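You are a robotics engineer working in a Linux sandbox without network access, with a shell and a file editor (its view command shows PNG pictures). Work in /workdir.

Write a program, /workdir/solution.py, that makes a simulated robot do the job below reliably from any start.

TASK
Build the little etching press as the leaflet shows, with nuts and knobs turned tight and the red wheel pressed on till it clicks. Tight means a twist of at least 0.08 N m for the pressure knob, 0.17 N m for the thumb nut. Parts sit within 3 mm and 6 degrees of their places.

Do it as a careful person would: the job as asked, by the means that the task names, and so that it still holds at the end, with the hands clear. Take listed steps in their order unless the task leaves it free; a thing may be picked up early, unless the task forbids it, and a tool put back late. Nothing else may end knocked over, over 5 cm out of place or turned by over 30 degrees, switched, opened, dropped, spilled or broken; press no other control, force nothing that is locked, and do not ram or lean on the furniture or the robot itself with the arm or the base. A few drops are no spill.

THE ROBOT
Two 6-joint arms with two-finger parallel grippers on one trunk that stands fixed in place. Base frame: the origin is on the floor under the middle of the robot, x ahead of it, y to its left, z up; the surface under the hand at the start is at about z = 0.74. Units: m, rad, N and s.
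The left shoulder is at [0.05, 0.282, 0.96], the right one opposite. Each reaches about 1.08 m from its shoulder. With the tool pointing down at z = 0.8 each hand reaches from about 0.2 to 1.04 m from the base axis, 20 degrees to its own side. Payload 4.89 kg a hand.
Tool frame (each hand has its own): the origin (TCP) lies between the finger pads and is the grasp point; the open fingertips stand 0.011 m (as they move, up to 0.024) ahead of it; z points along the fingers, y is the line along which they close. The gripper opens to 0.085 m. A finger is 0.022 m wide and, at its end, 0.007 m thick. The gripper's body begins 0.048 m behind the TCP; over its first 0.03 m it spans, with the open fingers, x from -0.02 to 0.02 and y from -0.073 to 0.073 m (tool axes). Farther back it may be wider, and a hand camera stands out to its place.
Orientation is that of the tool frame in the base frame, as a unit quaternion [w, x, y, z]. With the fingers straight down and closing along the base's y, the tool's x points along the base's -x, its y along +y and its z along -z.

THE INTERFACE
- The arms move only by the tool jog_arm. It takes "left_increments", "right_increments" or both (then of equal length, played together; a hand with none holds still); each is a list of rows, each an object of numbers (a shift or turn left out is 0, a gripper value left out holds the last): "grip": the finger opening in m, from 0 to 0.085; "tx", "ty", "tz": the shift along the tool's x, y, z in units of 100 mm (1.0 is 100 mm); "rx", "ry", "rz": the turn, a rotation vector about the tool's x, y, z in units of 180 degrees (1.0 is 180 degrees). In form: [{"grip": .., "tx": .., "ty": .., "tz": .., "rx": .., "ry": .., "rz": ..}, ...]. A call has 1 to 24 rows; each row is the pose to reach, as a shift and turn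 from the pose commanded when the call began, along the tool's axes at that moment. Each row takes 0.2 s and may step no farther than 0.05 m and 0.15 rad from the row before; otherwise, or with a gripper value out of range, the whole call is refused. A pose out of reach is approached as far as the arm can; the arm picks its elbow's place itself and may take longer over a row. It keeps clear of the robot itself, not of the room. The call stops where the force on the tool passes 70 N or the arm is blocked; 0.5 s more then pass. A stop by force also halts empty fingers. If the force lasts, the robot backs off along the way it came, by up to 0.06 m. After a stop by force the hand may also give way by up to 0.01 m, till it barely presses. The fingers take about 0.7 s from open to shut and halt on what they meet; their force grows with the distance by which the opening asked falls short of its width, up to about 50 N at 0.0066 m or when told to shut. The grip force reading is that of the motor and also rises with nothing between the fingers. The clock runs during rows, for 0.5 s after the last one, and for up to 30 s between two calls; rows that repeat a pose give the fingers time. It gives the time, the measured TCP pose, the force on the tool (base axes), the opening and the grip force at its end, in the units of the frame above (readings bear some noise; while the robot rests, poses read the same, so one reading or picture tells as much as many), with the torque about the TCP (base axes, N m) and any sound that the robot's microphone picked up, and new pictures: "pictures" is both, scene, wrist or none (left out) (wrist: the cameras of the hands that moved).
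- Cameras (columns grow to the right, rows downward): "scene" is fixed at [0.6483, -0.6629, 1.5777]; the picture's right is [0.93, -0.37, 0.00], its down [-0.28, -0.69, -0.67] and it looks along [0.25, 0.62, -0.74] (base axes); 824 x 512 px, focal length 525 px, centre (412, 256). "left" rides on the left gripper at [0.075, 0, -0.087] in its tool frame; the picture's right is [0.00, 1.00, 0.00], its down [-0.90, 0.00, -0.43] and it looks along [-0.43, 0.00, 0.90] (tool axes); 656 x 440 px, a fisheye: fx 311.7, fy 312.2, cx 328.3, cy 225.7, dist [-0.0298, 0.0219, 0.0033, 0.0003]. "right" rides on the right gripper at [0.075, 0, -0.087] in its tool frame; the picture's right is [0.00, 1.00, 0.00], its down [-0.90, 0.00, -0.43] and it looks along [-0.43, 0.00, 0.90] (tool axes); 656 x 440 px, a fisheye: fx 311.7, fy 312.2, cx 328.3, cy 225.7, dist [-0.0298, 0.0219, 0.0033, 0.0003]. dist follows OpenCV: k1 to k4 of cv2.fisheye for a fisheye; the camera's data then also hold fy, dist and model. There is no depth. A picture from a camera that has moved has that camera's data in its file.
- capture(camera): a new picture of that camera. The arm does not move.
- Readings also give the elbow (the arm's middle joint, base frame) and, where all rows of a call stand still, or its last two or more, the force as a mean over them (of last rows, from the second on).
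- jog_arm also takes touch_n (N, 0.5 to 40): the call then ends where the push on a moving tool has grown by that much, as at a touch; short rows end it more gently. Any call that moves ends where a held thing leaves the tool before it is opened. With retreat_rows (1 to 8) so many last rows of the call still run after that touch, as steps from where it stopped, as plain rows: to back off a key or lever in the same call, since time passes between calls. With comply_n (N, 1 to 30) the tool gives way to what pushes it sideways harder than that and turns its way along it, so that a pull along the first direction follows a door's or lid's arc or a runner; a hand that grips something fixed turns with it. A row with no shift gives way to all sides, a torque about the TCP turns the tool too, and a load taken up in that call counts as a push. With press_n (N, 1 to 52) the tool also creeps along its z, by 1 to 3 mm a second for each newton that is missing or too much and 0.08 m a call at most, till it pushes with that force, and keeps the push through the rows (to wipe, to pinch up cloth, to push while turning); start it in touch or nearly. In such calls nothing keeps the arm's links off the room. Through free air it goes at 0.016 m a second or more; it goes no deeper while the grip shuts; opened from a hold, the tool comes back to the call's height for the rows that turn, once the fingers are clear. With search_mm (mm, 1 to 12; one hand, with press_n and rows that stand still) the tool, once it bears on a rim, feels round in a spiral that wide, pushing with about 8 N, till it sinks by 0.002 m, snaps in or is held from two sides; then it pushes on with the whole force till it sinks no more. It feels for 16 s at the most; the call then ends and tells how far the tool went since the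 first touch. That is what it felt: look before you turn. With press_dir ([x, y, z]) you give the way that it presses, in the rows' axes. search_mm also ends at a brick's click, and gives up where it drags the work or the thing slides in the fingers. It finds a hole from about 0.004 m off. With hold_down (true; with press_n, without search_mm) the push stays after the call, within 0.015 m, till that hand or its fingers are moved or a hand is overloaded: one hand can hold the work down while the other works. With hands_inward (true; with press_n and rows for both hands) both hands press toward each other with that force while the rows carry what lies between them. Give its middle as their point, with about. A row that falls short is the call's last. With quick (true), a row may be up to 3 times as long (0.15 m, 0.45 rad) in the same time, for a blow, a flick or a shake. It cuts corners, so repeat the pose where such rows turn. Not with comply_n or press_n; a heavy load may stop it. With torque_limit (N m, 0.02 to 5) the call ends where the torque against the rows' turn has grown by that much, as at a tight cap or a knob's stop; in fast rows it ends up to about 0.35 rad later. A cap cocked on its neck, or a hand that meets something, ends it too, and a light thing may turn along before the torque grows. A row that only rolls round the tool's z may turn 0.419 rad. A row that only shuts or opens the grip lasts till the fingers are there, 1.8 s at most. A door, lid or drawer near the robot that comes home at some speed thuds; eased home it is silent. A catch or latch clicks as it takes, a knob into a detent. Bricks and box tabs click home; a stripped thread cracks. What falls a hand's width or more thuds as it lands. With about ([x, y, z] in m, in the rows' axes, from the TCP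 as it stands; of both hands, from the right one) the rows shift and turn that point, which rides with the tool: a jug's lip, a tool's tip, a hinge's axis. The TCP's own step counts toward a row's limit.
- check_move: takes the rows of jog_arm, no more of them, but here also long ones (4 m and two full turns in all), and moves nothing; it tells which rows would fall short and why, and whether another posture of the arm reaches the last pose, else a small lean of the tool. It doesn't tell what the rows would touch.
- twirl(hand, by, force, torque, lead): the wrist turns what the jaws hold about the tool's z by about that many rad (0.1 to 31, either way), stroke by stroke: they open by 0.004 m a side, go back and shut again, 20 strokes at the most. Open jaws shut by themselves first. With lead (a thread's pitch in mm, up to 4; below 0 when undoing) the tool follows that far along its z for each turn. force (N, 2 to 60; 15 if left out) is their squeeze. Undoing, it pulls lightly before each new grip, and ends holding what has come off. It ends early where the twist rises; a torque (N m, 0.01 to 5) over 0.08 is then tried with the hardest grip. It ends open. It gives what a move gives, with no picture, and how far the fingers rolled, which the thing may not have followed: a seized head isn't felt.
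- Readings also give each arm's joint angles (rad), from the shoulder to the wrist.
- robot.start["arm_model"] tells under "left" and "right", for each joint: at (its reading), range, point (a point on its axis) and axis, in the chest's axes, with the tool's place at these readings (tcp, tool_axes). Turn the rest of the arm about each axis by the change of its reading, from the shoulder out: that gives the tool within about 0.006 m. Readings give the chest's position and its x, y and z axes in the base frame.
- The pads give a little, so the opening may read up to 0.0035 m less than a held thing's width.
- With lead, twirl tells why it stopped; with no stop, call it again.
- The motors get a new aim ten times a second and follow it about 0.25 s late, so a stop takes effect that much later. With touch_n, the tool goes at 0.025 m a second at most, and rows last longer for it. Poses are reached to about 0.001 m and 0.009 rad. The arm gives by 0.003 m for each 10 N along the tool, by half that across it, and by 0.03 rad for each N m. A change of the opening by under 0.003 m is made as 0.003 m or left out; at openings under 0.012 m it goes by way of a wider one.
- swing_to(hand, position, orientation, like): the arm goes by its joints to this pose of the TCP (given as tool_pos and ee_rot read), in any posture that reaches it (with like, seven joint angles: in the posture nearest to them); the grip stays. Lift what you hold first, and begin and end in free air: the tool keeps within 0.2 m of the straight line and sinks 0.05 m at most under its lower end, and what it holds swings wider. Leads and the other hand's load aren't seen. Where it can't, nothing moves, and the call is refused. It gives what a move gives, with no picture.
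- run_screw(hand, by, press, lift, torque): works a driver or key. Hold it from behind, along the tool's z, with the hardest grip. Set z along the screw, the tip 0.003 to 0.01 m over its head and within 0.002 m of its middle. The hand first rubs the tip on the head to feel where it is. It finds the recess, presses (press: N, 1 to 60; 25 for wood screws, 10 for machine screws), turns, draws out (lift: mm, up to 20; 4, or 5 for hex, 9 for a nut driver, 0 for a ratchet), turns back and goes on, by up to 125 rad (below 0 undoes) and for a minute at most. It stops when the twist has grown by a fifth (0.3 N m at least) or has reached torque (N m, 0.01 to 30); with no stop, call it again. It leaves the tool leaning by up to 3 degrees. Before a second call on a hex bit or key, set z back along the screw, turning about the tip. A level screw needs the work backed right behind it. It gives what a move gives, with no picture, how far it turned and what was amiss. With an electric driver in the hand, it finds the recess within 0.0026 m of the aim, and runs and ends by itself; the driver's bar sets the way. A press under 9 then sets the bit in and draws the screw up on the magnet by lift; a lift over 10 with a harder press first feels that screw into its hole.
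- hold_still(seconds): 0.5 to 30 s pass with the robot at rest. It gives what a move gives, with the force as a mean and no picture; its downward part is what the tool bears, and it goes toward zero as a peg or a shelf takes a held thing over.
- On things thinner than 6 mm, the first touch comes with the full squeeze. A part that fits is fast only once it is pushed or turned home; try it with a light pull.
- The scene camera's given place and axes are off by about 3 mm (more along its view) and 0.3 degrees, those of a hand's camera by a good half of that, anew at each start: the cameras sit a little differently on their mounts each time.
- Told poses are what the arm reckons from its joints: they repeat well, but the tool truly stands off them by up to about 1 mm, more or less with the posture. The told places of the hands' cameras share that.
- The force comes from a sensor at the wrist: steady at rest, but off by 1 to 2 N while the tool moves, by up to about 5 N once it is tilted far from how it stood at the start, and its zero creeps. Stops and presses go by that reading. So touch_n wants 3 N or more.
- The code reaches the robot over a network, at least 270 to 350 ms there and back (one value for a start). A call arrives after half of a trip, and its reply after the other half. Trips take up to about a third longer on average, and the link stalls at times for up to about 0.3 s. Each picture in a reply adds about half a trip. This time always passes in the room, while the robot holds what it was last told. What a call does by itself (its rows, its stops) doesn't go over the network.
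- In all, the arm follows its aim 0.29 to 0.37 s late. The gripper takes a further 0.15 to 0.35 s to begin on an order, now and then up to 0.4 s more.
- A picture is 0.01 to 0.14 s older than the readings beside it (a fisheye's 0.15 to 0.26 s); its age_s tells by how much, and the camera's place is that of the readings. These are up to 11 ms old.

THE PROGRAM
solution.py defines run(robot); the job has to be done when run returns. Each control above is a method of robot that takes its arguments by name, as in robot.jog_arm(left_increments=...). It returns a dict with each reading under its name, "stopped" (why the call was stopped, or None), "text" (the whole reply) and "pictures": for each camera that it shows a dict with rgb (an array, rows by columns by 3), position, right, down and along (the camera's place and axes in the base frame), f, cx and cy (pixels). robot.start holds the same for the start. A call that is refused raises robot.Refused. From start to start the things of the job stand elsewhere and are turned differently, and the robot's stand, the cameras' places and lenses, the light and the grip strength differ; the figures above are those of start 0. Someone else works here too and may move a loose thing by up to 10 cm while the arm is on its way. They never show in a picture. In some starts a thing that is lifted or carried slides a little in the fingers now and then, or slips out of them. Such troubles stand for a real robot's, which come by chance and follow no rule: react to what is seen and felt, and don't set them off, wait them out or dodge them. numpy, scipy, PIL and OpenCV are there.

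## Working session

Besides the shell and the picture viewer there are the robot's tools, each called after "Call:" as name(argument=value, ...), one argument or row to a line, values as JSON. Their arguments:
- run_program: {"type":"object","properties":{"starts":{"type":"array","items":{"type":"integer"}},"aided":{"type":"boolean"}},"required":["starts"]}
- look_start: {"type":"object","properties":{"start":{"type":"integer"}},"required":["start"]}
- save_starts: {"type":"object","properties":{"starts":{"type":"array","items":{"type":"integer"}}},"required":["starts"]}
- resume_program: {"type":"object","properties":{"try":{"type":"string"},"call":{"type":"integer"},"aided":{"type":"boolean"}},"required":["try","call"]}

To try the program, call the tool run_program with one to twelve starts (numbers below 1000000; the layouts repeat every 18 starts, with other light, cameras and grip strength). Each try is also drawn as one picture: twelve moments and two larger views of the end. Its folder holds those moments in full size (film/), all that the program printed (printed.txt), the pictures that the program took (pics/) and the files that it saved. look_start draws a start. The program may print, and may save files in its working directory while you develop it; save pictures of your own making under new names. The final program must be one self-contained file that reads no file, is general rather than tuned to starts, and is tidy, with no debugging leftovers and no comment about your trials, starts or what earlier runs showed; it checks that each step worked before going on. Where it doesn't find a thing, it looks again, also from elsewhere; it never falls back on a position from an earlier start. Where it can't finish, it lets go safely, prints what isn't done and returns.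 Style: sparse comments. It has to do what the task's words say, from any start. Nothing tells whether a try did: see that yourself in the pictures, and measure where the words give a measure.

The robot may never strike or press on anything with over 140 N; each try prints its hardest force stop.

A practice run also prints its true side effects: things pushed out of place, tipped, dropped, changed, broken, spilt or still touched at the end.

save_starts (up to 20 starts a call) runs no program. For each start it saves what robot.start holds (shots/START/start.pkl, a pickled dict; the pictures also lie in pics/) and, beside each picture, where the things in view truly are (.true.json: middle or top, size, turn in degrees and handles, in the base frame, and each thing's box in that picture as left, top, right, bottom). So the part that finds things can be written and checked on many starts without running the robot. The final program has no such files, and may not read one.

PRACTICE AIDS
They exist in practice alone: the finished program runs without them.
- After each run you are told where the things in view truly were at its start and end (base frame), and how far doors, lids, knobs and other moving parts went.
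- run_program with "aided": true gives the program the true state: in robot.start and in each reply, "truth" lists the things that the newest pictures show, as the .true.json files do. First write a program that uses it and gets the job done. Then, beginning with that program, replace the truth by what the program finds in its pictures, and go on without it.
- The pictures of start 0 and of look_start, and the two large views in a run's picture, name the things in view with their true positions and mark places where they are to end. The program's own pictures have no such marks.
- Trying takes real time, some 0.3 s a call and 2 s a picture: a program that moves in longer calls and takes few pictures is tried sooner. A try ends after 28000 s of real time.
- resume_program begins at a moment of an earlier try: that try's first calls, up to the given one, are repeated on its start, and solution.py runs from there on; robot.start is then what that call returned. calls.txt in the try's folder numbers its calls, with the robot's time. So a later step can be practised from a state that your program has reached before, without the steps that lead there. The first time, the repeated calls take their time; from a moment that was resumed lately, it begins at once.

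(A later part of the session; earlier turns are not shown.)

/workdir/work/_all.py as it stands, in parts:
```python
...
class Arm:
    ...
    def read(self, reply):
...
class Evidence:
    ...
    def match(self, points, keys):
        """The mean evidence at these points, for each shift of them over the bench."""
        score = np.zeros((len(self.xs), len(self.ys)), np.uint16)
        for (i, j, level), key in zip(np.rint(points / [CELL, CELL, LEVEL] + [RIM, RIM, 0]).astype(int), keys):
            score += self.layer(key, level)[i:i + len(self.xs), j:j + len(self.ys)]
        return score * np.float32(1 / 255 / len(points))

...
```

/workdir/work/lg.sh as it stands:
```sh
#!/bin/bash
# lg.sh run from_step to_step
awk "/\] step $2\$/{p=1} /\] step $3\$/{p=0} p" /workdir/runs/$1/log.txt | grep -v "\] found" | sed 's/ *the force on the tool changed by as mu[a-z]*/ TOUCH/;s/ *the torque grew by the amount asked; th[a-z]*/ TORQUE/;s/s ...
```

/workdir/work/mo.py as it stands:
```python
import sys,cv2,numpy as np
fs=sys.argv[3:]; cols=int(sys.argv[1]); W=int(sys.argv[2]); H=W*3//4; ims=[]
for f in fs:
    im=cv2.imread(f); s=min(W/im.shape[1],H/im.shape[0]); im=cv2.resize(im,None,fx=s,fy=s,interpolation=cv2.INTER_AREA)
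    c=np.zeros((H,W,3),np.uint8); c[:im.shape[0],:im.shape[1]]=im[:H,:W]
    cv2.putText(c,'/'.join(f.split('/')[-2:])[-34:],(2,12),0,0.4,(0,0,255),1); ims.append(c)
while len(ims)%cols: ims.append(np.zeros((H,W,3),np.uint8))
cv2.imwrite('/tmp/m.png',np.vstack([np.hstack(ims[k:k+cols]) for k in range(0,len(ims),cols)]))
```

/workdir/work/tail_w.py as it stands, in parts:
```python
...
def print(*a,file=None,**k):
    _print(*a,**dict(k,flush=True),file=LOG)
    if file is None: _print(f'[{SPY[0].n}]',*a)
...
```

```bash
cd /workdir/work; ./lg.sh 030_start49 3 7; echo; ./lg.sh 030_start48 3 7
```

```text
[75 260s] step 3
[75 260s] plan press bed 2.80 left [15, 15] [  0.   -68.36  20.56] [72, 70]
[76 267s] hover press bed 0.67 [ 0.23 -0.36  0.  ] 0.05
[79 273s] closed 56.00 56.00 [-0.12 -0.04 -0.13] [0.6 1.3 0.3]
[81 280s] held 0.76 0.76 [ 0.01 -0.07  0.5 ] [ 0.15 -0.71 -0.53]
[81 280s] press 0.61 [-0.18 -0.29  0.48] [-0.09  0.05  0.05] [-0.4  -0.26  0.  ]
[83 286s] lowered None [ 0.31  0.52 -1.46] [-2.1  1.4  4.8] [0.04 0.1  0.09]
[84 291s] wagged [ 0.81 -0.96  2.74] [ 1.78 -0.22  0.21] [1.3 0.5 3.2] [-0.46  0.01  0.14]
[87 294s] press 0.58 [ 0.31 -0.03  0.49] [-0.08  0.03  0.02] [-0.51 -0.47  0.  ]
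[87 294s] inspect 0.58 [-0.16 -0.98  0.  ] 0.20
[88 294s] perched 0.45 0.30 0.31
[88 294s] step 4
[88 294s] plan grey felt 3.28 left [8, 8] [  0.   -72.59  23.42] [68, 66]
[89 299s] hover grey felt 0.65 [-0.35 -0.32  0.  ] 0.14
[92 305s] closed 51.90 52.00 [0.07 0.04 0.47] [-0.7  0.9  0.5]
[94 312s] held 0.78 0.78 [ 0.14 -0.05  0.02] [ 0.01  0.13 -0.15]
[94 312s] press 0.63 [0.1  0.04 0.46] [-0.06  0.06 -0.05] [-0.4  -0.52  0.  ]
[96 317s] lowered None [-0.24  0.22 -1.  ] [-1.2  1.   6. ] [-0.07  0.07  0.02]
[99 321s] press 0.56 [-0.15 -0.08  0.09] [-0.11  0.03 -0.01] [-0.42 -0.56  0.  ]
[99 321s] inspect 0.73 [-0.55  0.08  0.  ] 0.02
[99 321s] step 5
[99 321s] plan cream felt 3.27 left [8, 8] [  0.   -72.59  23.42] [68, 66]
[100 325s] hover cream felt 0.84 [ 0.09 -0.59  0.  ] 0.00
[103 331s] closed 51.90 52.00 [ 0.71 -0.19 -0.3 ] [0.6 1.4 0.5]
cream felt: the left arm was the held thing left the tool
[104 332s] trouble
[124 386s] stock 13 13 ['cream felt', 'top roller']
[124 386s] step 5
[124 386s] plan cream felt 3.94 left [8, 8] [  0.   -72.76  24.6 ] [68, 66]
[126 422s] hover cream felt 0.69 [0.33 0.58 0.  ] 0.19
[129 428s] closed 51.90 52.00 [0.32 0.53 0.53] [ 0.8 -0.5  0.7]
[132 441s] held 0.73 0.73 [-0.41  0.02  0.33] [-0.05 -0.12 -0.31]
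[132 441s] press 0.48 [-0.02 -0.17  0.64] [ 0.08 -0.05 -0.01] [-0.49 -0.64  0.  ]
[134 446s] lowered None [-0.15 -0.09 -1.57] [-0.2  0.5  4.5] [-0.16  0.14  0.  ]
[137 450s] press 0.48 [-0.05  0.02 -0.01] [ 0.07 -0.03  0.06] [-0.45 -0.63  0.  ]
[137 450s] inspect 0.44 [-1.52  3.25  0.  ] 0.61
[140 457s] closed 51.90 52.00 [ 0.32 -0.04  0.09] [0.  1.  0.8]
[143 460s] lowered None [ 0.17  0.45 -0.2 ] [-1.1  1.   6.8] [-0.09  0.02  0.01]
[146 464s] press 0.54 [ 0.26 -0.36  0.18] [ 0.17 -0.07 -0.04] [-0.46 -0.59  0.  ]
[146 464s] inspect 0.83 [ 0.04 -0.45  0.  ] 0.24
[146 464s] step 6
[146 464s] plan top roller 1.57 right [22, 22] [-0.96  0.   17.22] [48, 39]
[149 478s] hover top roller 0.43 [ 0.74 -0.71  0.  ] 0.25
[152 484s] closed 31.90 32.00 [0.11 0.09 0.49] [0.1 0.  0.5]
[154 491s] held 0.52 0.52 [ 0.02 -0.06 -0.92] [-0.01  0.13 -0.03]
[154 491s] press 0.53 [ 0.7  -0.05  0.49] [0.01 0.06 0.01] [-0.33 -0.66  0.  ]
[156 496s] lowered None [-0.03 -0.13  0.03] [ 0.6 -2.1  4.4] [0.25 0.14 0.1 ]
[159 500s] press 0.53 [ 0.36 -0.14  0.75] [0.01 0.04 0.  ] [-0.11 -0.67  0.  ]
[159 500s] inspect 0.51 [ 0.   0.  -0.7] 0.00

[63 222s] step 3
[63 222s] plan press bed 2.81 left [15, 15] [ 0.   68.36 20.56] [72, 70]
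[65 235s] hover press bed 0.76 [ 0.22 -0.97  0.  ] 0.10
[68 241s] closed 56.00 56.00 [ 0.15 -0.31 -0.65] [-0.7  0.4  0.5]
[70 248s] held 0.53 0.53 [-0.19 -0.01  0.31] [ 0.16 -0.17  0.41]
[70 248s] press 0.53 [ 0.5  -0.64 -0.5 ] [-0.09  0.02 -0.06] [ 1.13 -0.22  0.  ]
[72 255s] lowered TOUCH [-0.16  0.37 -0.6 ] [0.2 0.1 0.6] [ 0.16  0.04 -0.01]
[73 260s] wagged [ 0.3 -0.9  1.2] [ 1.8  -0.28  0.28] [0.9 0.1 2.1] [-0.33  0.16  0.07]
[76 264s] press 0.53 [ 0.48 -0.12 -0.57] [-0.05  0.13 -0.15] [ 1.3  -0.57  0.  ]
[76 264s] inspect 0.53 [-0.19  0.68  0.  ] 0.17
[77 264s] perched 0.85 0.57 0.52
[77 264s] step 4
[77 264s] plan grey felt 3.28 left [8, 8] [ 0.   72.59 23.42] [68, 66]
[78 269s] hover grey felt 0.56 [ 0.29 -0.13  0.  ] 0.05
[81 274s] closed 51.90 52.00 [-0.59 -0.54  0.45] [ 0.  -0.3  1.4]
[83 281s] held 0.62 0.62 [-0.89 -0.04  0.44] [-0.03  2.58 -0.21]
[83 281s] press 0.48 [ 0.43 -0.04 -0.49] [-0.05  0.03  0.  ] [ 1.45 -0.63  0.  ]
[85 287s] lowered None [ 0.02 -0.35 -0.05] [-1.3  0.8  7.2] [-0.01  0.06  0.  ]
[88 291s] press 0.50 [ 0.16 -0.17 -1.24] [-0.08  0.04 -0.12] [ 1.59 -0.7   0.  ]
[88 291s] inspect 0.74 [-0.35  0.14  0.  ] 0.20
[88 291s] step 5
[88 291s] plan cream felt 3.18 right [8, 8] [ 0.   72.59 23.42] [68, 66]
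[91 307s] hover cream felt 0.35 [-0.03 -0.07  0.  ] 0.34
[94 312s] closed 42.00 52.00 [0.35 0.4  0.06] [-0.3  0.   1. ]
cream felt: the fingers did not take it as they should
[96 316s] trouble
[117 378s] press 0.49 [ 0.15  0.17 -0.43] [-0.06  0.43  0.08] [ 1.64 -0.8   0.  ]
[117 378s] in seat 0.39 False [-1.9   0.17 62.57]
[117 378s] stock 12 13 ['cream felt', 'top roller']
[137 463s] press 0.48 [-0.96  0.77  0.99] [0.05 0.22 0.14] [ 1.5  -0.76  0.  ]
[137 463s] in seat 0.39 False [-3.94 -0.91 63.99]
[137 463s] stock 12 13 ['cream felt', 'top roller']
[157 549s] press 0.50 [-0.66  0.7  -0.04] [0.02 0.39 0.16] [ 1.02 -0.43  0.  ]
[157 549s] in seat 0.37 False [-3.56  0.53 62.96]
[157 549s] stock 12 13 ['cream felt', 'top roller']
[157 549s] step 5
cream felt: it is not to be seen
[157 549s] trouble
[177 638s] stock 13 13 ['cream felt', 'top roller']
[177 638s] step 5
[177 638s] plan cream felt 3.81 right [8, 8] [  0.   -78.39  22.03] [68, 66]
[178 667s] hover cream felt 0.64 [-0.61  0.49  0.  ] 0.06
[181 673s] closed 51.90 52.00 [ 0.28 -0.37 -0.38] [-0.1  0.   1.2]
[183 680s] held 0.63 0.63 [-1.23  0.01  0.53] [-0.05  0.48 -0.29]
[183 680s] press 0.41 [ 0.64 -0.04  0.02] [-0.04  0.08 -0.33] [ 0.58 -0.14  0.  ]
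[185 686s] lowered None [ 0.7   0.13 -0.5 ] [-0.7 -0.3  6.6] [ 0.01 -0.05  0.01]
[188 690s] press 0.48 [ 0.41 -0.19 -0.26] [-0.06  0.1  -0.19] [ 0.75 -0.19  0.  ]
[188 690s] inspect 0.75 [ 0.71 -0.72  0.  ] 0.06
[188 690s] step 6
[188 690s] plan top roller 1.01 right [8, 8] [ 2.58  0.   18.39] [48, 39]
[189 696s] hover top roller 0.38 [0.36 0.09 0.  ] 0.76
[192 702s] closed 31.60 32.00 [-0.21  0.06 -0.48] [-0.8 -0.9  0.8]
[194 709s] held 0.51 0.51 [-0.57 -0.1   0.89] [-0.01 -0.59 -0.11]
[194 709s] press 0.45 [ 0.49 -0.15  0.11] [-0.04  0.15  0.29] [ 0.87 -0.3   0.  ]
[196 713s] lowered TOUCH [-0.05 -0.11 29.72] [ 0.3 -0.6 -1.8] [0.11 0.02 0.01]
[197 716s] lowered None [0.55 0.39 2.92] [ 1.  -0.3  9.4] [ 0.1  -0.36  0.03]
[198 717s] lowered None [0.65 0.59 0.12] [-1.9 -1.  16.2] [ 0.06 -0.43 -0.01]
[201 722s] press 0.43 [ 0.33 -0.11  0.09] [0.   0.07 0.08] [ 0.91 -0.4   0.  ]
[201 722s] inspect 0.43 [ 0.    0.   -0.92] 0.00
```

```bash
cd /workdir/runs/030_start49; ls | grep -v '^v_' | tr '\n' ' ' | cut -c1-1500; echo; cat printed.txt | tail -40 | cut -c1-250; python3 ../../work/mo.py 3 520 o_099*inspect* o_132*held* o_137*inspect* o_146*inspect* o_154*held* o_159*inspect*
```

```text
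calls.txt film film.png log.txt o_022_001_hover.jpg o_027_002_held.jpg o_033_003_inspect.jpg o_034_004_hover.jpg o_040_005_held.jpg o_048_006_inspect.jpg o_051_007_hover.jpg o_057_008_held.jpg o_064_009_hover.jpg o_070_010_held.jpg o_075_011_inspect.jpg o_076_012_hover.jpg o_081_013_held.jpg o_087_014_inspect.jpg o_089_015_hover.jpg o_094_016_held.jpg o_099_017_inspect.jpg o_100_018_hover.jpg o_126_019_hover.jpg o_132_020_held.jpg o_137_021_inspect.jpg o_146_022_inspect.jpg o_149_023_hover.jpg o_154_024_held.jpg o_159_025_inspect.jpg o_162_026_hover.jpg o_184_027_hover.jpg o_189_028_held.jpg o_194_029_inspect.jpg o_195_030_hover.jpg o_200_031_held.jpg o_205_032_inspect.jpg o_206_033_hover.jpg o_212_034_held.jpg o_217_035_inspect.jpg o_219_036_hover.jpg o_224_037_held.jpg o_232_038_inspect.jpg o_236_039_hover.jpg o_241_040_held.jpg o_246_041_inspect.jpg o_247_042_standing.jpg o_283_043_inspect.jpg o_285_044_hover.jpg o_290_045_held.jpg o_295_046_inspect.jpg o_296_047_standing.jpg o_339_048_inspect.jpg o_340_049_hover.jpg o_345_050_held.jpg o_350_051_inspect.jpg o_351_052_standing.jpg o_378_053_inspect.jpg o_380_054_hover.jpg o_385_055_held.jpg o_393_056_inspect.jpg o_396_057_standing.jpg o_423_058_inspect.jpg o_425_059_hover.jpg o_431_060_held.jpg o_436_061_inspect.jpg o_440_062_standing.jpg o_480_063_inspect.jpg o_483_064_hover.jpg o_489_065_held.jpg o_494_066_inspect.jpg o_497_067_standing.jpg o_524_068_inspect.jpg o_526_069_hover.jpg o_531_070_held.jpg o_536_071_inspect.jpg

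[104] cream felt: the left arm was stopped in row 3 (left hand): the held thing left the tool; the commanded pose is now the measured one
[162] bearing block: it is not where it was
[543] The press is built.
[543] cpu 210 time 1722.2
```

View /tmp/m.png

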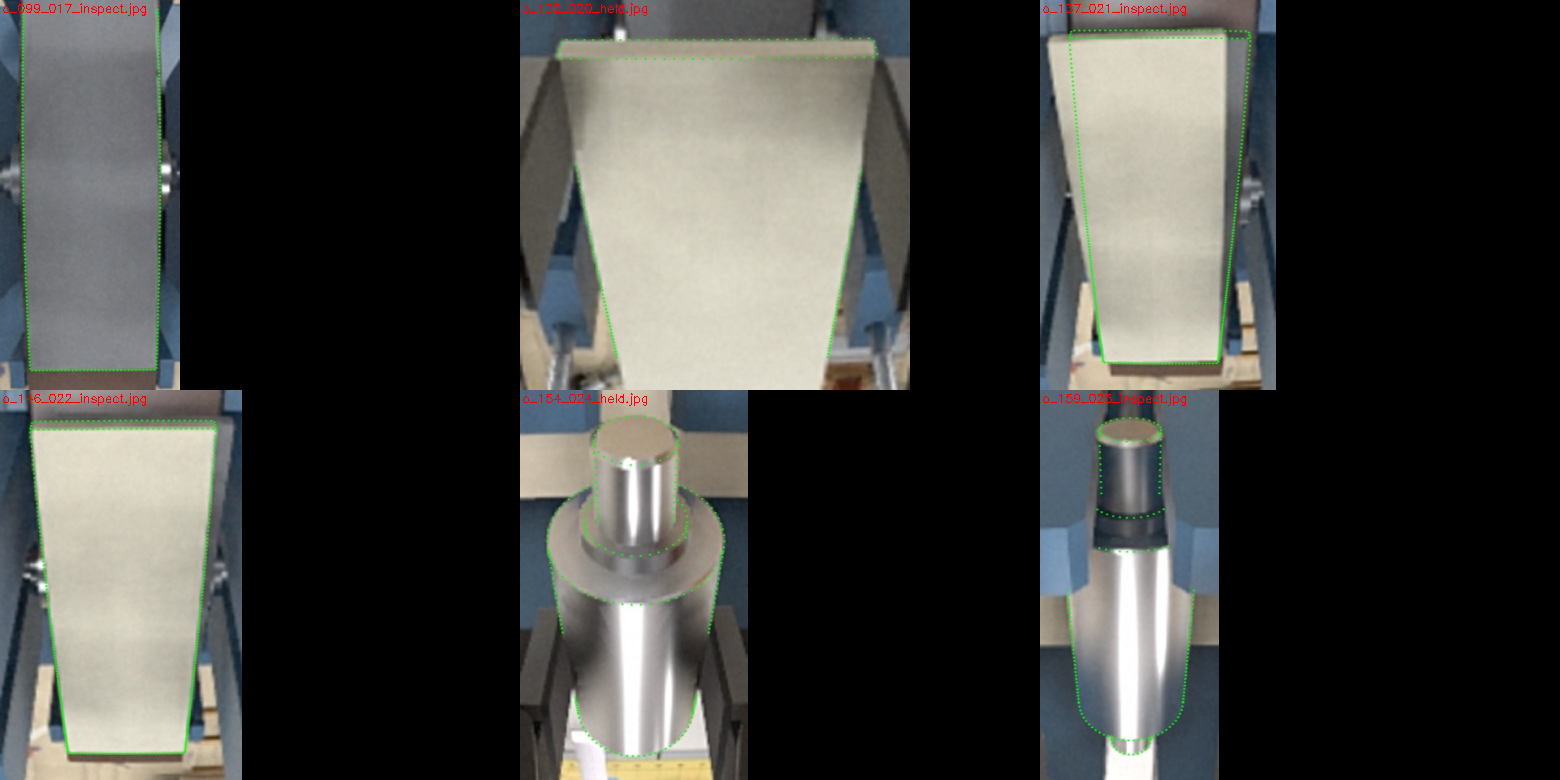

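```bash
cd /workdir/runs/030_start49; sed -n 131,147p calls.txt | cut -c1-330; ls pics | awk -F_ '$1>=126 && $1<=147' | tr '\n' ' '; ls film | tr '\n' ' '; python3 ../../work/mo.py 3 640 pics/126_left.png pics/132_left.png pics/137_left.png
```

```text
131 436.4 s jog_arm
132 440.8 s jog_arm
133 442.6 s jog_arm
134 446.2 s jog_arm
135 448.2 s jog_arm
136 449.9 s jog_arm
137 450.3 s capture
138 451.8 s jog_arm
139 455.2 s jog_arm
140 456.7 s jog_arm
141 457.8 s jog_arm
142 459.0 s jog_arm
143 460.4 s jog_arm
144 462.3 s jog_arm
145 464.1 s jog_arm
146 464.6 s capture
147 470.5 s jog_arm
127_left.json 127_left.png 128_left.json 128_left.png 135_left.json 135_left.png 136_left.json 136_left.png 137_left.json 137_left.png 138_left.json 138_left.png 139_left.json 139_left.png 140_left.json 140_left.png 141_left.json 141_left.png 143_left.json 143_left.png 144_left.json 144_left.png 146_right.json 146_right.png 147_right.json 147_right.png 00_0s.png 01_37s.png 02_102s.png 03_160s.png 04_250s.png 05_353s.png 06_606s.png 07_832s.png 08_1082s.png 09_1272s.png 10_1491s.png 11_1722s.png [ WARN:0@0.006] global loadsave.cpp:275 findDecoder imread_('pics/126_left.png'): can't open/read file: check file path/integrity
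Traceback (most recent call last):
  File "/workdir/runs/030_start49/../../work/mo.py", line 4, in <module>
    im=cv2.imread(f); s=min(W/im.shape[1],H/im.shape[0]); im=cv2.resize(im,None,fx=s,fy=s,interpolation=cv2.INTER_AREA)
                              ^^^^^^^^
AttributeError: 'NoneType' object has no attribute 'shape'
```

View /tmp/m.png

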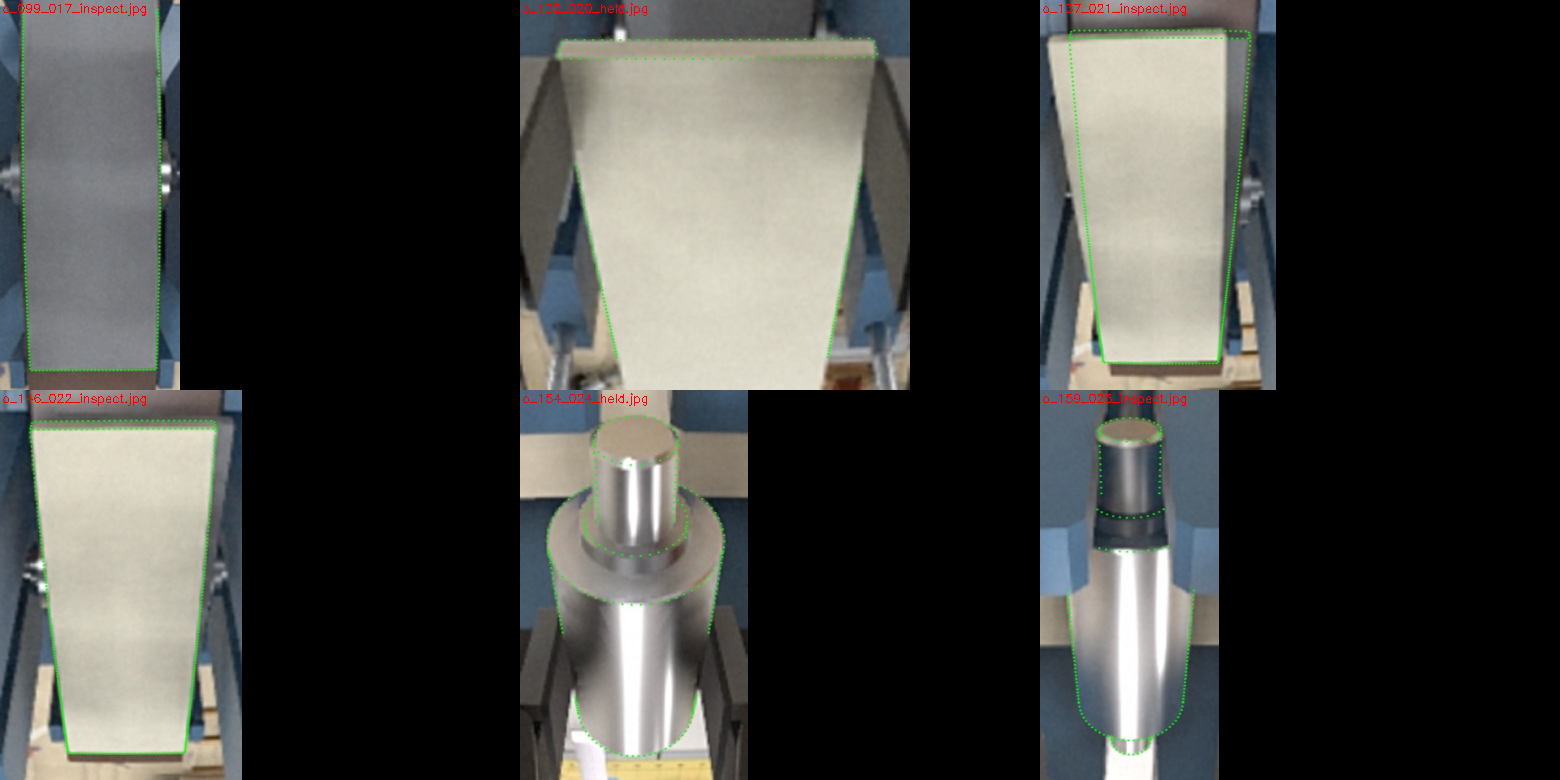

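```bash
cd /workdir; cp -r src work/src_ctx7a; cat > solution.py <<'EOF'
import numpy as np
from PIL import Image
def run(robot):
    def show(r,n):
        print(n,[ (k,r[k]) for k in ('left_tool_pos','left_width','left_finger_force','left_wrist_force','left_wrist_torque')], r.get('stopped'))
        Image.fromarray(robot.capture(camera='left')['pictures']['left']['rgb'].astype(np.uint8)).save(f'x_{n}.png')
    show(robot.start,0)
    show(robot.jog_arm(left_increments=[{'grip':0.066}]),1)
    show(robot.jog_arm(left_increments=[{'tz':-0.1}]),2)
    show(robot.jog_arm(left_increments=[{'tz':-0.2}]),3)
EOF
```

```text
(no output)
```

Call:
resume_program(
  try="030_start49",
  call=134,
  aided=true,
)

```text
start 49: the program ran to its end; ended at 453 s after 7 calls; force stops 0; side effects: none; picture: runs/031_start49/film.png
truly, at the start (base frame, m): drive roller middle [0.906, -0.061, 0.765], turned -90.0 degrees; top roller middle [0.915, -0.131, 0.765], turned -90.0 degrees; press bed middle [0.867, 0.38, 0.761], turned -90.0 degrees; grey press felt middle [0.778, 0.38, 0.759], turned -90.0 degrees; cream press felt middle [0.693, 0.38, 0.759], turned -90.0 degrees; side frame middle [0.95, 0.445, 0.809], turned -90.0 degrees; bearing block middle [0.649, 0.131, 0.76], turned -51.0 degrees; bridge bar middle [0.744, 0.122, 0.755], turned 82.0 degrees; side frame middle [0.95, 0.31, 0.809], turned -90.0 degrees; bearing block middle [0.629, -0.116, 0.753], turned 162.0 degrees; bridge bar middle [0.803, -0.218, 0.755], turned -90.0 degrees; thumb nut middle [0.631, -0.045, 0.749], turned -129.0 degrees; thumb nut middle [0.848, -0.228, 0.755], turned 61.0 degrees; thumb nut middle [0.749, -0.09, 0.755], turned -76.0 degrees; thumb nut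 middle [0.71, -0.143, 0.755], turned -118.0 degrees; pressure knob middle [0.708, 0.045, 0.759], turned 142.0 degrees
truly, at the end (base frame, m): drive roller middle [0.836, 0.11, 0.795], turned -90.0 degrees; top roller middle [0.915, -0.131, 0.765], turned -90.0 degrees; press bed middle [0.845, 0.109, 0.815], turned -90.0 degrees; grey press felt middle [0.845, 0.11, 0.821], turned -90.0 degrees; cream press felt middle [0.84, 0.113, 0.826], turned 92.0 degrees; side frame middle [0.799, 0.109, 0.821], turned 90.0 degrees; bearing block middle [0.649, 0.131, 0.76], turned -51.0 degrees; bridge bar middle [0.744, 0.122, 0.755], turned 82.0 degrees; side frame middle [0.89, 0.11, 0.821], turned -90.0 degrees; bearing block middle [0.629, -0.116, 0.753], turned 162.0 degrees; bridge bar middle [0.803, -0.218, 0.755], turned -90.0 degrees; thumb nut middle [0.631, -0.045, 0.748], turned -129.0 degrees; thumb nut middle [0.848, -0.228, 0.755], turned 61.0 degrees; thumb nut middle [0.749, -0.09, 0.755], turned -76.0 degrees; thumb nut middle [0.71, -0.143, 0.755], turned -118.0 degrees; pressure knob middle [0.708, 0.045, 0.759], turned 142.0 degrees
0 [('left_tool_pos', [0.844, 0.1824, 0.8476]), ('left_width', 0.0519), ('left_finger_force', 32.2), ('left_wrist_force', [-0.2, 0.5, 4.5]), ('left_wrist_torque', [-0.16, 0.14, 0.0])] None
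1 [('left_tool_pos', [0.8441, 0.1825, 0.8477]), ('left_width', 0.0667), ('left_finger_force', 0.1), ('left_wrist_force', [0.2, 0.7, -0.1]), ('left_wrist_torque', [-0.08, 0.03, 0.02])] None
2 [('left_tool_pos', [0.8444, 0.1837, 0.8553]), ('left_width', 0.0667), ('left_finger_force', 0.0), ('left_wrist_force', [-0.1, 0.7, -0.4]), ('left_wrist_torque', [-0.11, 0.0, -0.01])] None
3 [('left_tool_pos', [0.8442, 0.1861, 0.8751]), ('left_width', 0.0667), ('left_finger_force', 0.1), ('left_wrist_force', [-0.2, 0.9, -0.7]), ('left_wrist_torque', [-0.13, 0.0, 0.01])] None
```

```bash
cd /workdir/runs/031_start49; python3 - <<'EOF'
import cv2,numpy as np
ims=[cv2.resize(cv2.imread(f'x_{n}.png')[60:400,150:510],None,fx=1.4,fy=1.4,interpolation=cv2.INTER_CUBIC) for n in range(3)]
cv2.imwrite('/tmp/m.png',np.hstack(ims))
EOF
```

```text
(no output)
```

View /tmp/m.png

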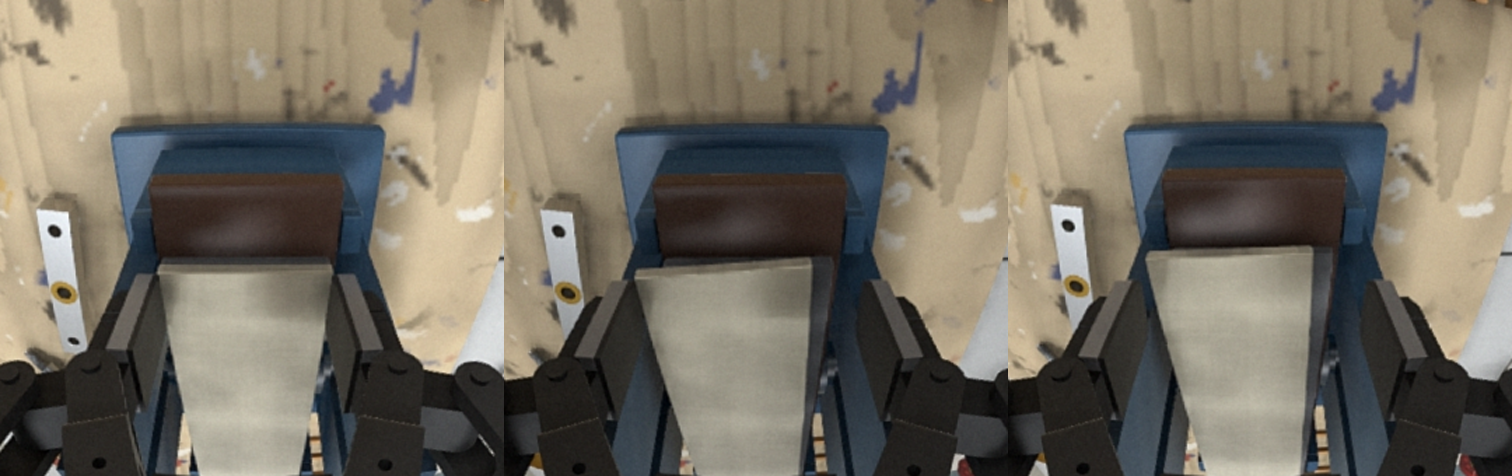

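```bash
cd /workdir; cat > solution.py <<'EOF'
import numpy as np
from PIL import Image
def run(robot):
    def show(r,n):
        print(n,[ r[k] for k in ('left_tool_pos','left_width','left_finger_force','left_wrist_force','left_wrist_torque')], r.get('stopped'))
        Image.fromarray(robot.capture(camera='left')['pictures']['left']['rgb'].astype(np.uint8)).save(f'x_{n}.png')
    show(robot.jog_arm(left_increments=[{'tz':-0.015}]),0)
    show(robot.jog_arm(left_increments=[{'grip':0.066}]),1)
    show(robot.jog_arm(left_increments=[{'tz':-0.1}]),2)
EOF
```

```text
(no output)
```

Call:
resume_program(
  try="030_start49",
  call=134,
)

```text
start 49: the program ran to its end; ended at 452 s after 6 calls; force stops 0; side effects: none; picture: runs/032_start49/film.png
truly, at the start (base frame, m): drive roller middle [0.906, -0.061, 0.765], turned -90.0 degrees; top roller middle [0.915, -0.131, 0.765], turned -90.0 degrees; press bed middle [0.867, 0.38, 0.761], turned -90.0 degrees; grey press felt middle [0.778, 0.38, 0.759], turned -90.0 degrees; cream press felt middle [0.693, 0.38, 0.759], turned -90.0 degrees; side frame middle [0.95, 0.445, 0.809], turned -90.0 degrees; bearing block middle [0.649, 0.131, 0.76], turned -51.0 degrees; bridge bar middle [0.744, 0.122, 0.755], turned 82.0 degrees; side frame middle [0.95, 0.31, 0.809], turned -90.0 degrees; bearing block middle [0.629, -0.116, 0.753], turned 162.0 degrees; bridge bar middle [0.803, -0.218, 0.755], turned -90.0 degrees; thumb nut middle [0.631, -0.045, 0.749], turned -129.0 degrees; thumb nut middle [0.848, -0.228, 0.755], turned 61.0 degrees; thumb nut middle [0.749, -0.09, 0.755], turned -76.0 degrees; thumb nut middle [0.71, -0.143, 0.755], turned -118.0 degrees; pressure knob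 middle [0.708, 0.045, 0.759], turned 142.0 degrees
truly, at the end (base frame, m): drive roller middle [0.836, 0.11, 0.795], turned -90.0 degrees; top roller middle [0.915, -0.131, 0.765], turned -90.0 degrees; press bed middle [0.845, 0.109, 0.815], turned -90.0 degrees; grey press felt middle [0.842, 0.11, 0.821], turned -88.0 degrees; cream press felt middle [0.839, 0.113, 0.826], turned 91.0 degrees; side frame middle [0.799, 0.109, 0.821], turned 90.0 degrees; bearing block middle [0.649, 0.131, 0.76], turned -51.0 degrees; bridge bar middle [0.744, 0.122, 0.755], turned 82.0 degrees; side frame middle [0.89, 0.11, 0.821], turned -90.0 degrees; bearing block middle [0.629, -0.116, 0.753], turned 162.0 degrees; bridge bar middle [0.803, -0.218, 0.755], turned -90.0 degrees; thumb nut middle [0.631, -0.045, 0.748], turned -129.0 degrees; thumb nut middle [0.848, -0.228, 0.755], turned 61.0 degrees; thumb nut middle [0.749, -0.09, 0.755], turned -76.0 degrees; thumb nut middle [0.71, -0.143, 0.755], turned -118.0 degrees; pressure knob middle [0.708, 0.045, 0.759], turned 142.0 degrees
0 [[0.8441, 0.1824, 0.8476], 0.0519, 32.4, [0.1, 0.7, 2.4], [-0.13, 0.09, 0.02]] None
1 [[0.8441, 0.1827, 0.8468], 0.0667, 0.0, [0.3, 0.9, 0.2], [-0.12, 0.06, 0.02]] None
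2 [[0.844, 0.1835, 0.8565], 0.0667, 0.1, [-0.1, 1.0, -0.6], [-0.14, 0.02, 0.0]] None
```

```bash
cd /workdir/runs; python3 - <<'EOF'
import glob,re
for f in sorted(glob.glob('0[23]*/log.txt')):
    L=open(f).read().splitlines(); step=None; last=None; grip=''
    for l in L:
        m=re.match(r'\[\d+ \d+s\] step (\d+)',l)
        if m: step=int(m[1])
        if step in (4,5):
            if '] plan' in l: grip=re.sub(r'\s+',' ',l.split('felt')[1])[5:45]
            if '] lowered' in l: last=re.sub(r'\s+',' ',l[l.index('[',3):])
            if '] inspect' in l and last:
                v=[float(x) for x in re.findall(r'-?\d+\.\d*',l.split('inspect')[1])]
                if abs(v[1])>1.2 or abs(v[2])>1.8 or v[-1]>0.6 or v[0]<0.5: print(f[:-8],step,grip,last,'=>',v)
                last=None
EOF
grep -c . /dev/null; grep -h "\] inspect" 0[23]*/log.txt | wc -l
```

```text
020_start0 4  left [8, 8] [ 0. 72.59 23.42] [68, 59] [ 0.35 0.59 -1.67] [0. 0. 5.1] [0.04 0.16 0. ] => [0.71, -1.1, 2.22, 0.0, 0.09]
021_start30 4  left [8, 8] [ 0. 72.59 23.42] [68, 59] [ 0.22 -0.4 -0.03] [-1.5 1. 8.8] [ 0.03 0.15 -0.01] => [0.76, 1.7, 0.24, 0.0, 0.04]
021_start30 4  left [8, 8] [ 0. 72.59 23.42] [68, 59] [ 0.15 -0.16 0.2 ] [-1.7 0.7 9.2] [0.06 0.22 0.01] => [0.76, 1.42, 0.08, 0.0, 0.15]
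021_start4 5  left [8, 8] [ 0. -72.59 23.42] [68, 59] [ 0.5 0.03 -1.31] [-0.1 0.2 5.6] [-0.02 0.16 -0.01] => [0.81, -2.09, -0.13, 0.0, 0.03]
021_start4 5  left [8, 8] [ 0. -72.59 23.42] [68, 59] [-0.1 0.26 -0.4 ] [-0.9 0.2 8. ] [ 0. 0.16 -0.01] => [0.85, -1.72, -0.05, 0.0, 1.09]
021_start4 5  left [8, 8] [ 0. -72.59 23.42] [68, 59] [-0.13 -0.86 -0.2 ] [-0.6 0.5 8. ] [ 0.02 0.1 -0.02] => [0.84, -1.55, -0.6, 0.0, 1.05]
021_start5 4  left [8, 8] [ 0. 72.59 23.42] [68, 59] [-0.16 0. -1.5 ] [ 0.1 -0.6 5.3] [ 0.16 0.15 -0.02] => [0.59, -1.99, 1.38, 0.0, 0.12]
021_start5 4  left [8, 8] [ 0. 78.59 23.42] [68, 59] [ 0.26 -0.47 -0.55] [-0.3 0.7 6.2] [ 0.01 0.14 -0.02] => [0.68, -1.51, 0.45, 0.0, 0.18]
021_start9 4  left [8, 8] [ 0. -72.59 23.42] [68, 59] [-0.01 0.09 2.85] [ 2. -0.3 0.3] [-0.01 0.19 -0.03] => [0.67, 1.88, 0.41, 0.0, 0.05]
021_start9 4  left [8, 8] [ 0. -72.59 23.42] [68, 59] [-0.17 0.31 1.1 ] [-2.7 -0.2 8.6] [ 0.21 -0.02 0.04] => [0.65, 1.39, -0.04, 0.0, 0.39]
021_start9 5  left [8, 8] [ 0. -72.59 23.42] [68, 59] [0.21 0.27 2.66] [-0.9 -0.8 10.8] [ 0.08 -0.1 -0.06] => [0.83, 1.8, 0.51, 0.0, 0.45]
024_start37 4  left [8, 8] [ 0. 72.59 23.42] [68, 66] [ 0.76 -0.04 1.13] [-0.3 -1.2 9.2] [0.21 0.15 0. ] => [0.64, 1.22, 1.87, 0.0, 0.22]
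029_start1048 5  left [8, 8] [ 0. -72.59 23.42] [68, 66] [ 1.16 -0.22 -0.68] [-1. -0.1 7.9] [-0.14 -0.07 -0.02] => [0.84, 1.32, -0.2, 0.0, 0.35]
029_start51 5  right [8, 8] [ 0. 72.59 23.42] [68, 66] [ 0.72 0.64 -1.78] [-0.8 -0.6 3.2] [0.2 0.04 0.03] => [0.7, 1.08, -1.93, 0.0, 0.01]
030_start1071 4  left [8, 8] [ 0. -72.59 23.42] [68, 66] [ 0.81 -0.37 -1.27] [-1.9 -0.4 5.9] [ 0.18 -0.25 0.05] => [0.7, 1.43, -0.05, 0.0, 0.31]
030_start1071 5  left [8, 8] [ 0. -72.59 23.42] [68, 66] [ 1.12 0.43 -1.33] [-1.1 -0.1 7.2] [ 0. -0.07 0.01] => [0.83, 1.34, 0.1, 0.0, 0.07]
030_start49 5  left [8, 8] [ 0. -72.76 24.6 ] [68, 66] [-0.15 -0.09 -1.57] [-0.2 0.5 4.5] [-0.16 0.14 0. ] => [0.44, -1.52, 3.25, 0.0, 0.61]
0
795
```

```bash
cd /workdir/runs/032_start49; python3 - <<'EOF'
import cv2,numpy as np
ims=[cv2.resize(cv2.imread(f'x_{n}.png')[200:330,220:440],None,fx=3,fy=3,interpolation=cv2.INTER_CUBIC) for n in range(2)]
ims2=[cv2.resize(cv2.imread(f'../031_start49/x_{n}.png')[200:330,220:440],None,fx=3,fy=3,interpolation=cv2.INTER_CUBIC) for n in range(2)]
im=np.vstack([np.hstack(ims2),np.hstack(ims)])
cv2.imwrite('/tmp/m.png',(255*(im/255)**0.7).astype(np.uint8))
EOF
```

```text
(no output)
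```

View /tmp/m.png

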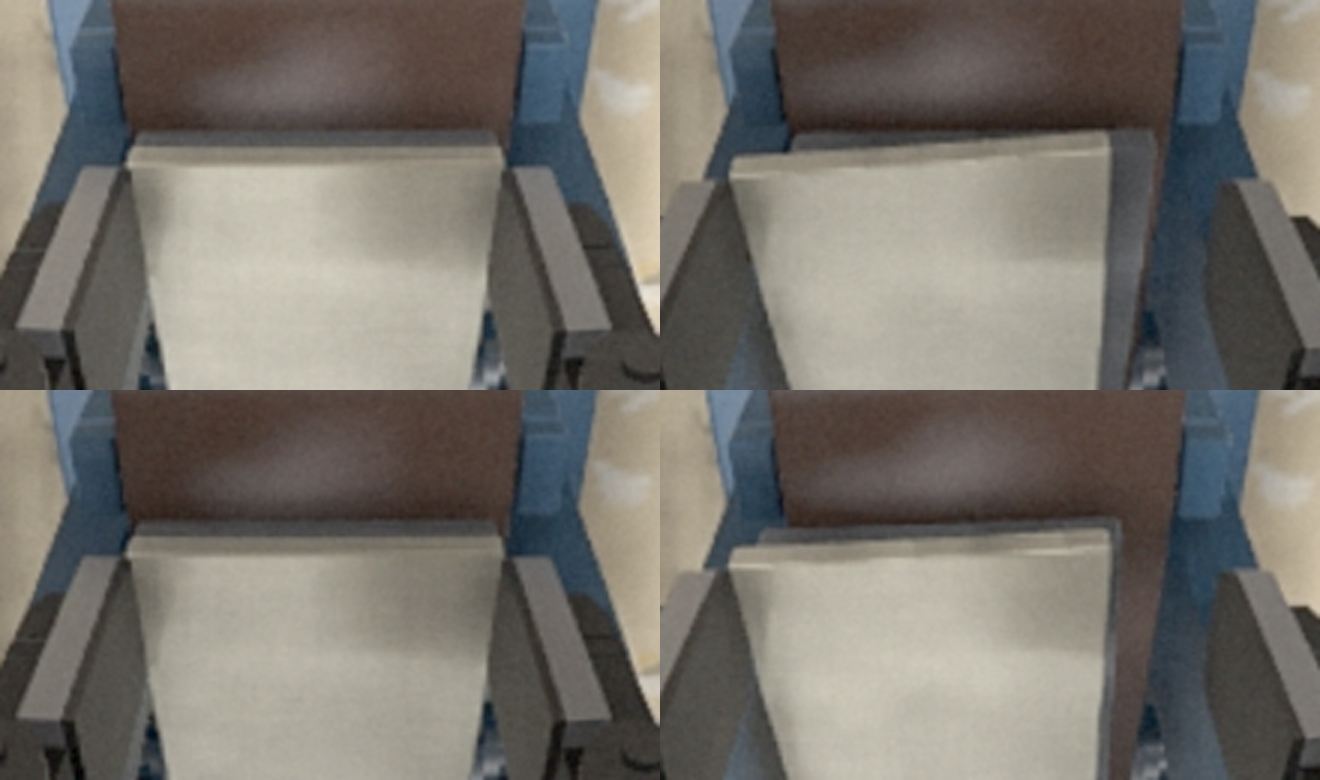

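```bash
cd /workdir; cd runs/030_start48; ls film; ls o_* | sed -n 14,32p | tr '\n' ' '; python3 ../../work/mo.py 3 520 o_088*inspect* o_091*hover* o_183*held* o_188*inspect* o_201*inspect* film/11*
```

```text
00_0s.png
01_48s.png
02_115s.png
03_213s.png
04_307s.png
05_526s.png
06_781s.png
07_1171s.png
08_1374s.png
09_1692s.png
10_1979s.png
11_2432s.png
o_083_014_held.jpg o_088_015_inspect.jpg o_091_016_hover.jpg o_178_017_hover.jpg o_183_018_held.jpg o_188_019_inspect.jpg o_189_020_hover.jpg o_194_021_held.jpg o_201_022_inspect.jpg o_202_023_hover.jpg o_229_024_hover.jpg o_235_025_held.jpg o_240_026_inspect.jpg o_243_027_hover.jpg o_249_028_held.jpg o_258_029_held.jpg o_263_030_hover.jpg o_284_031_hover.jpg o_289_032_held.jpg 
```

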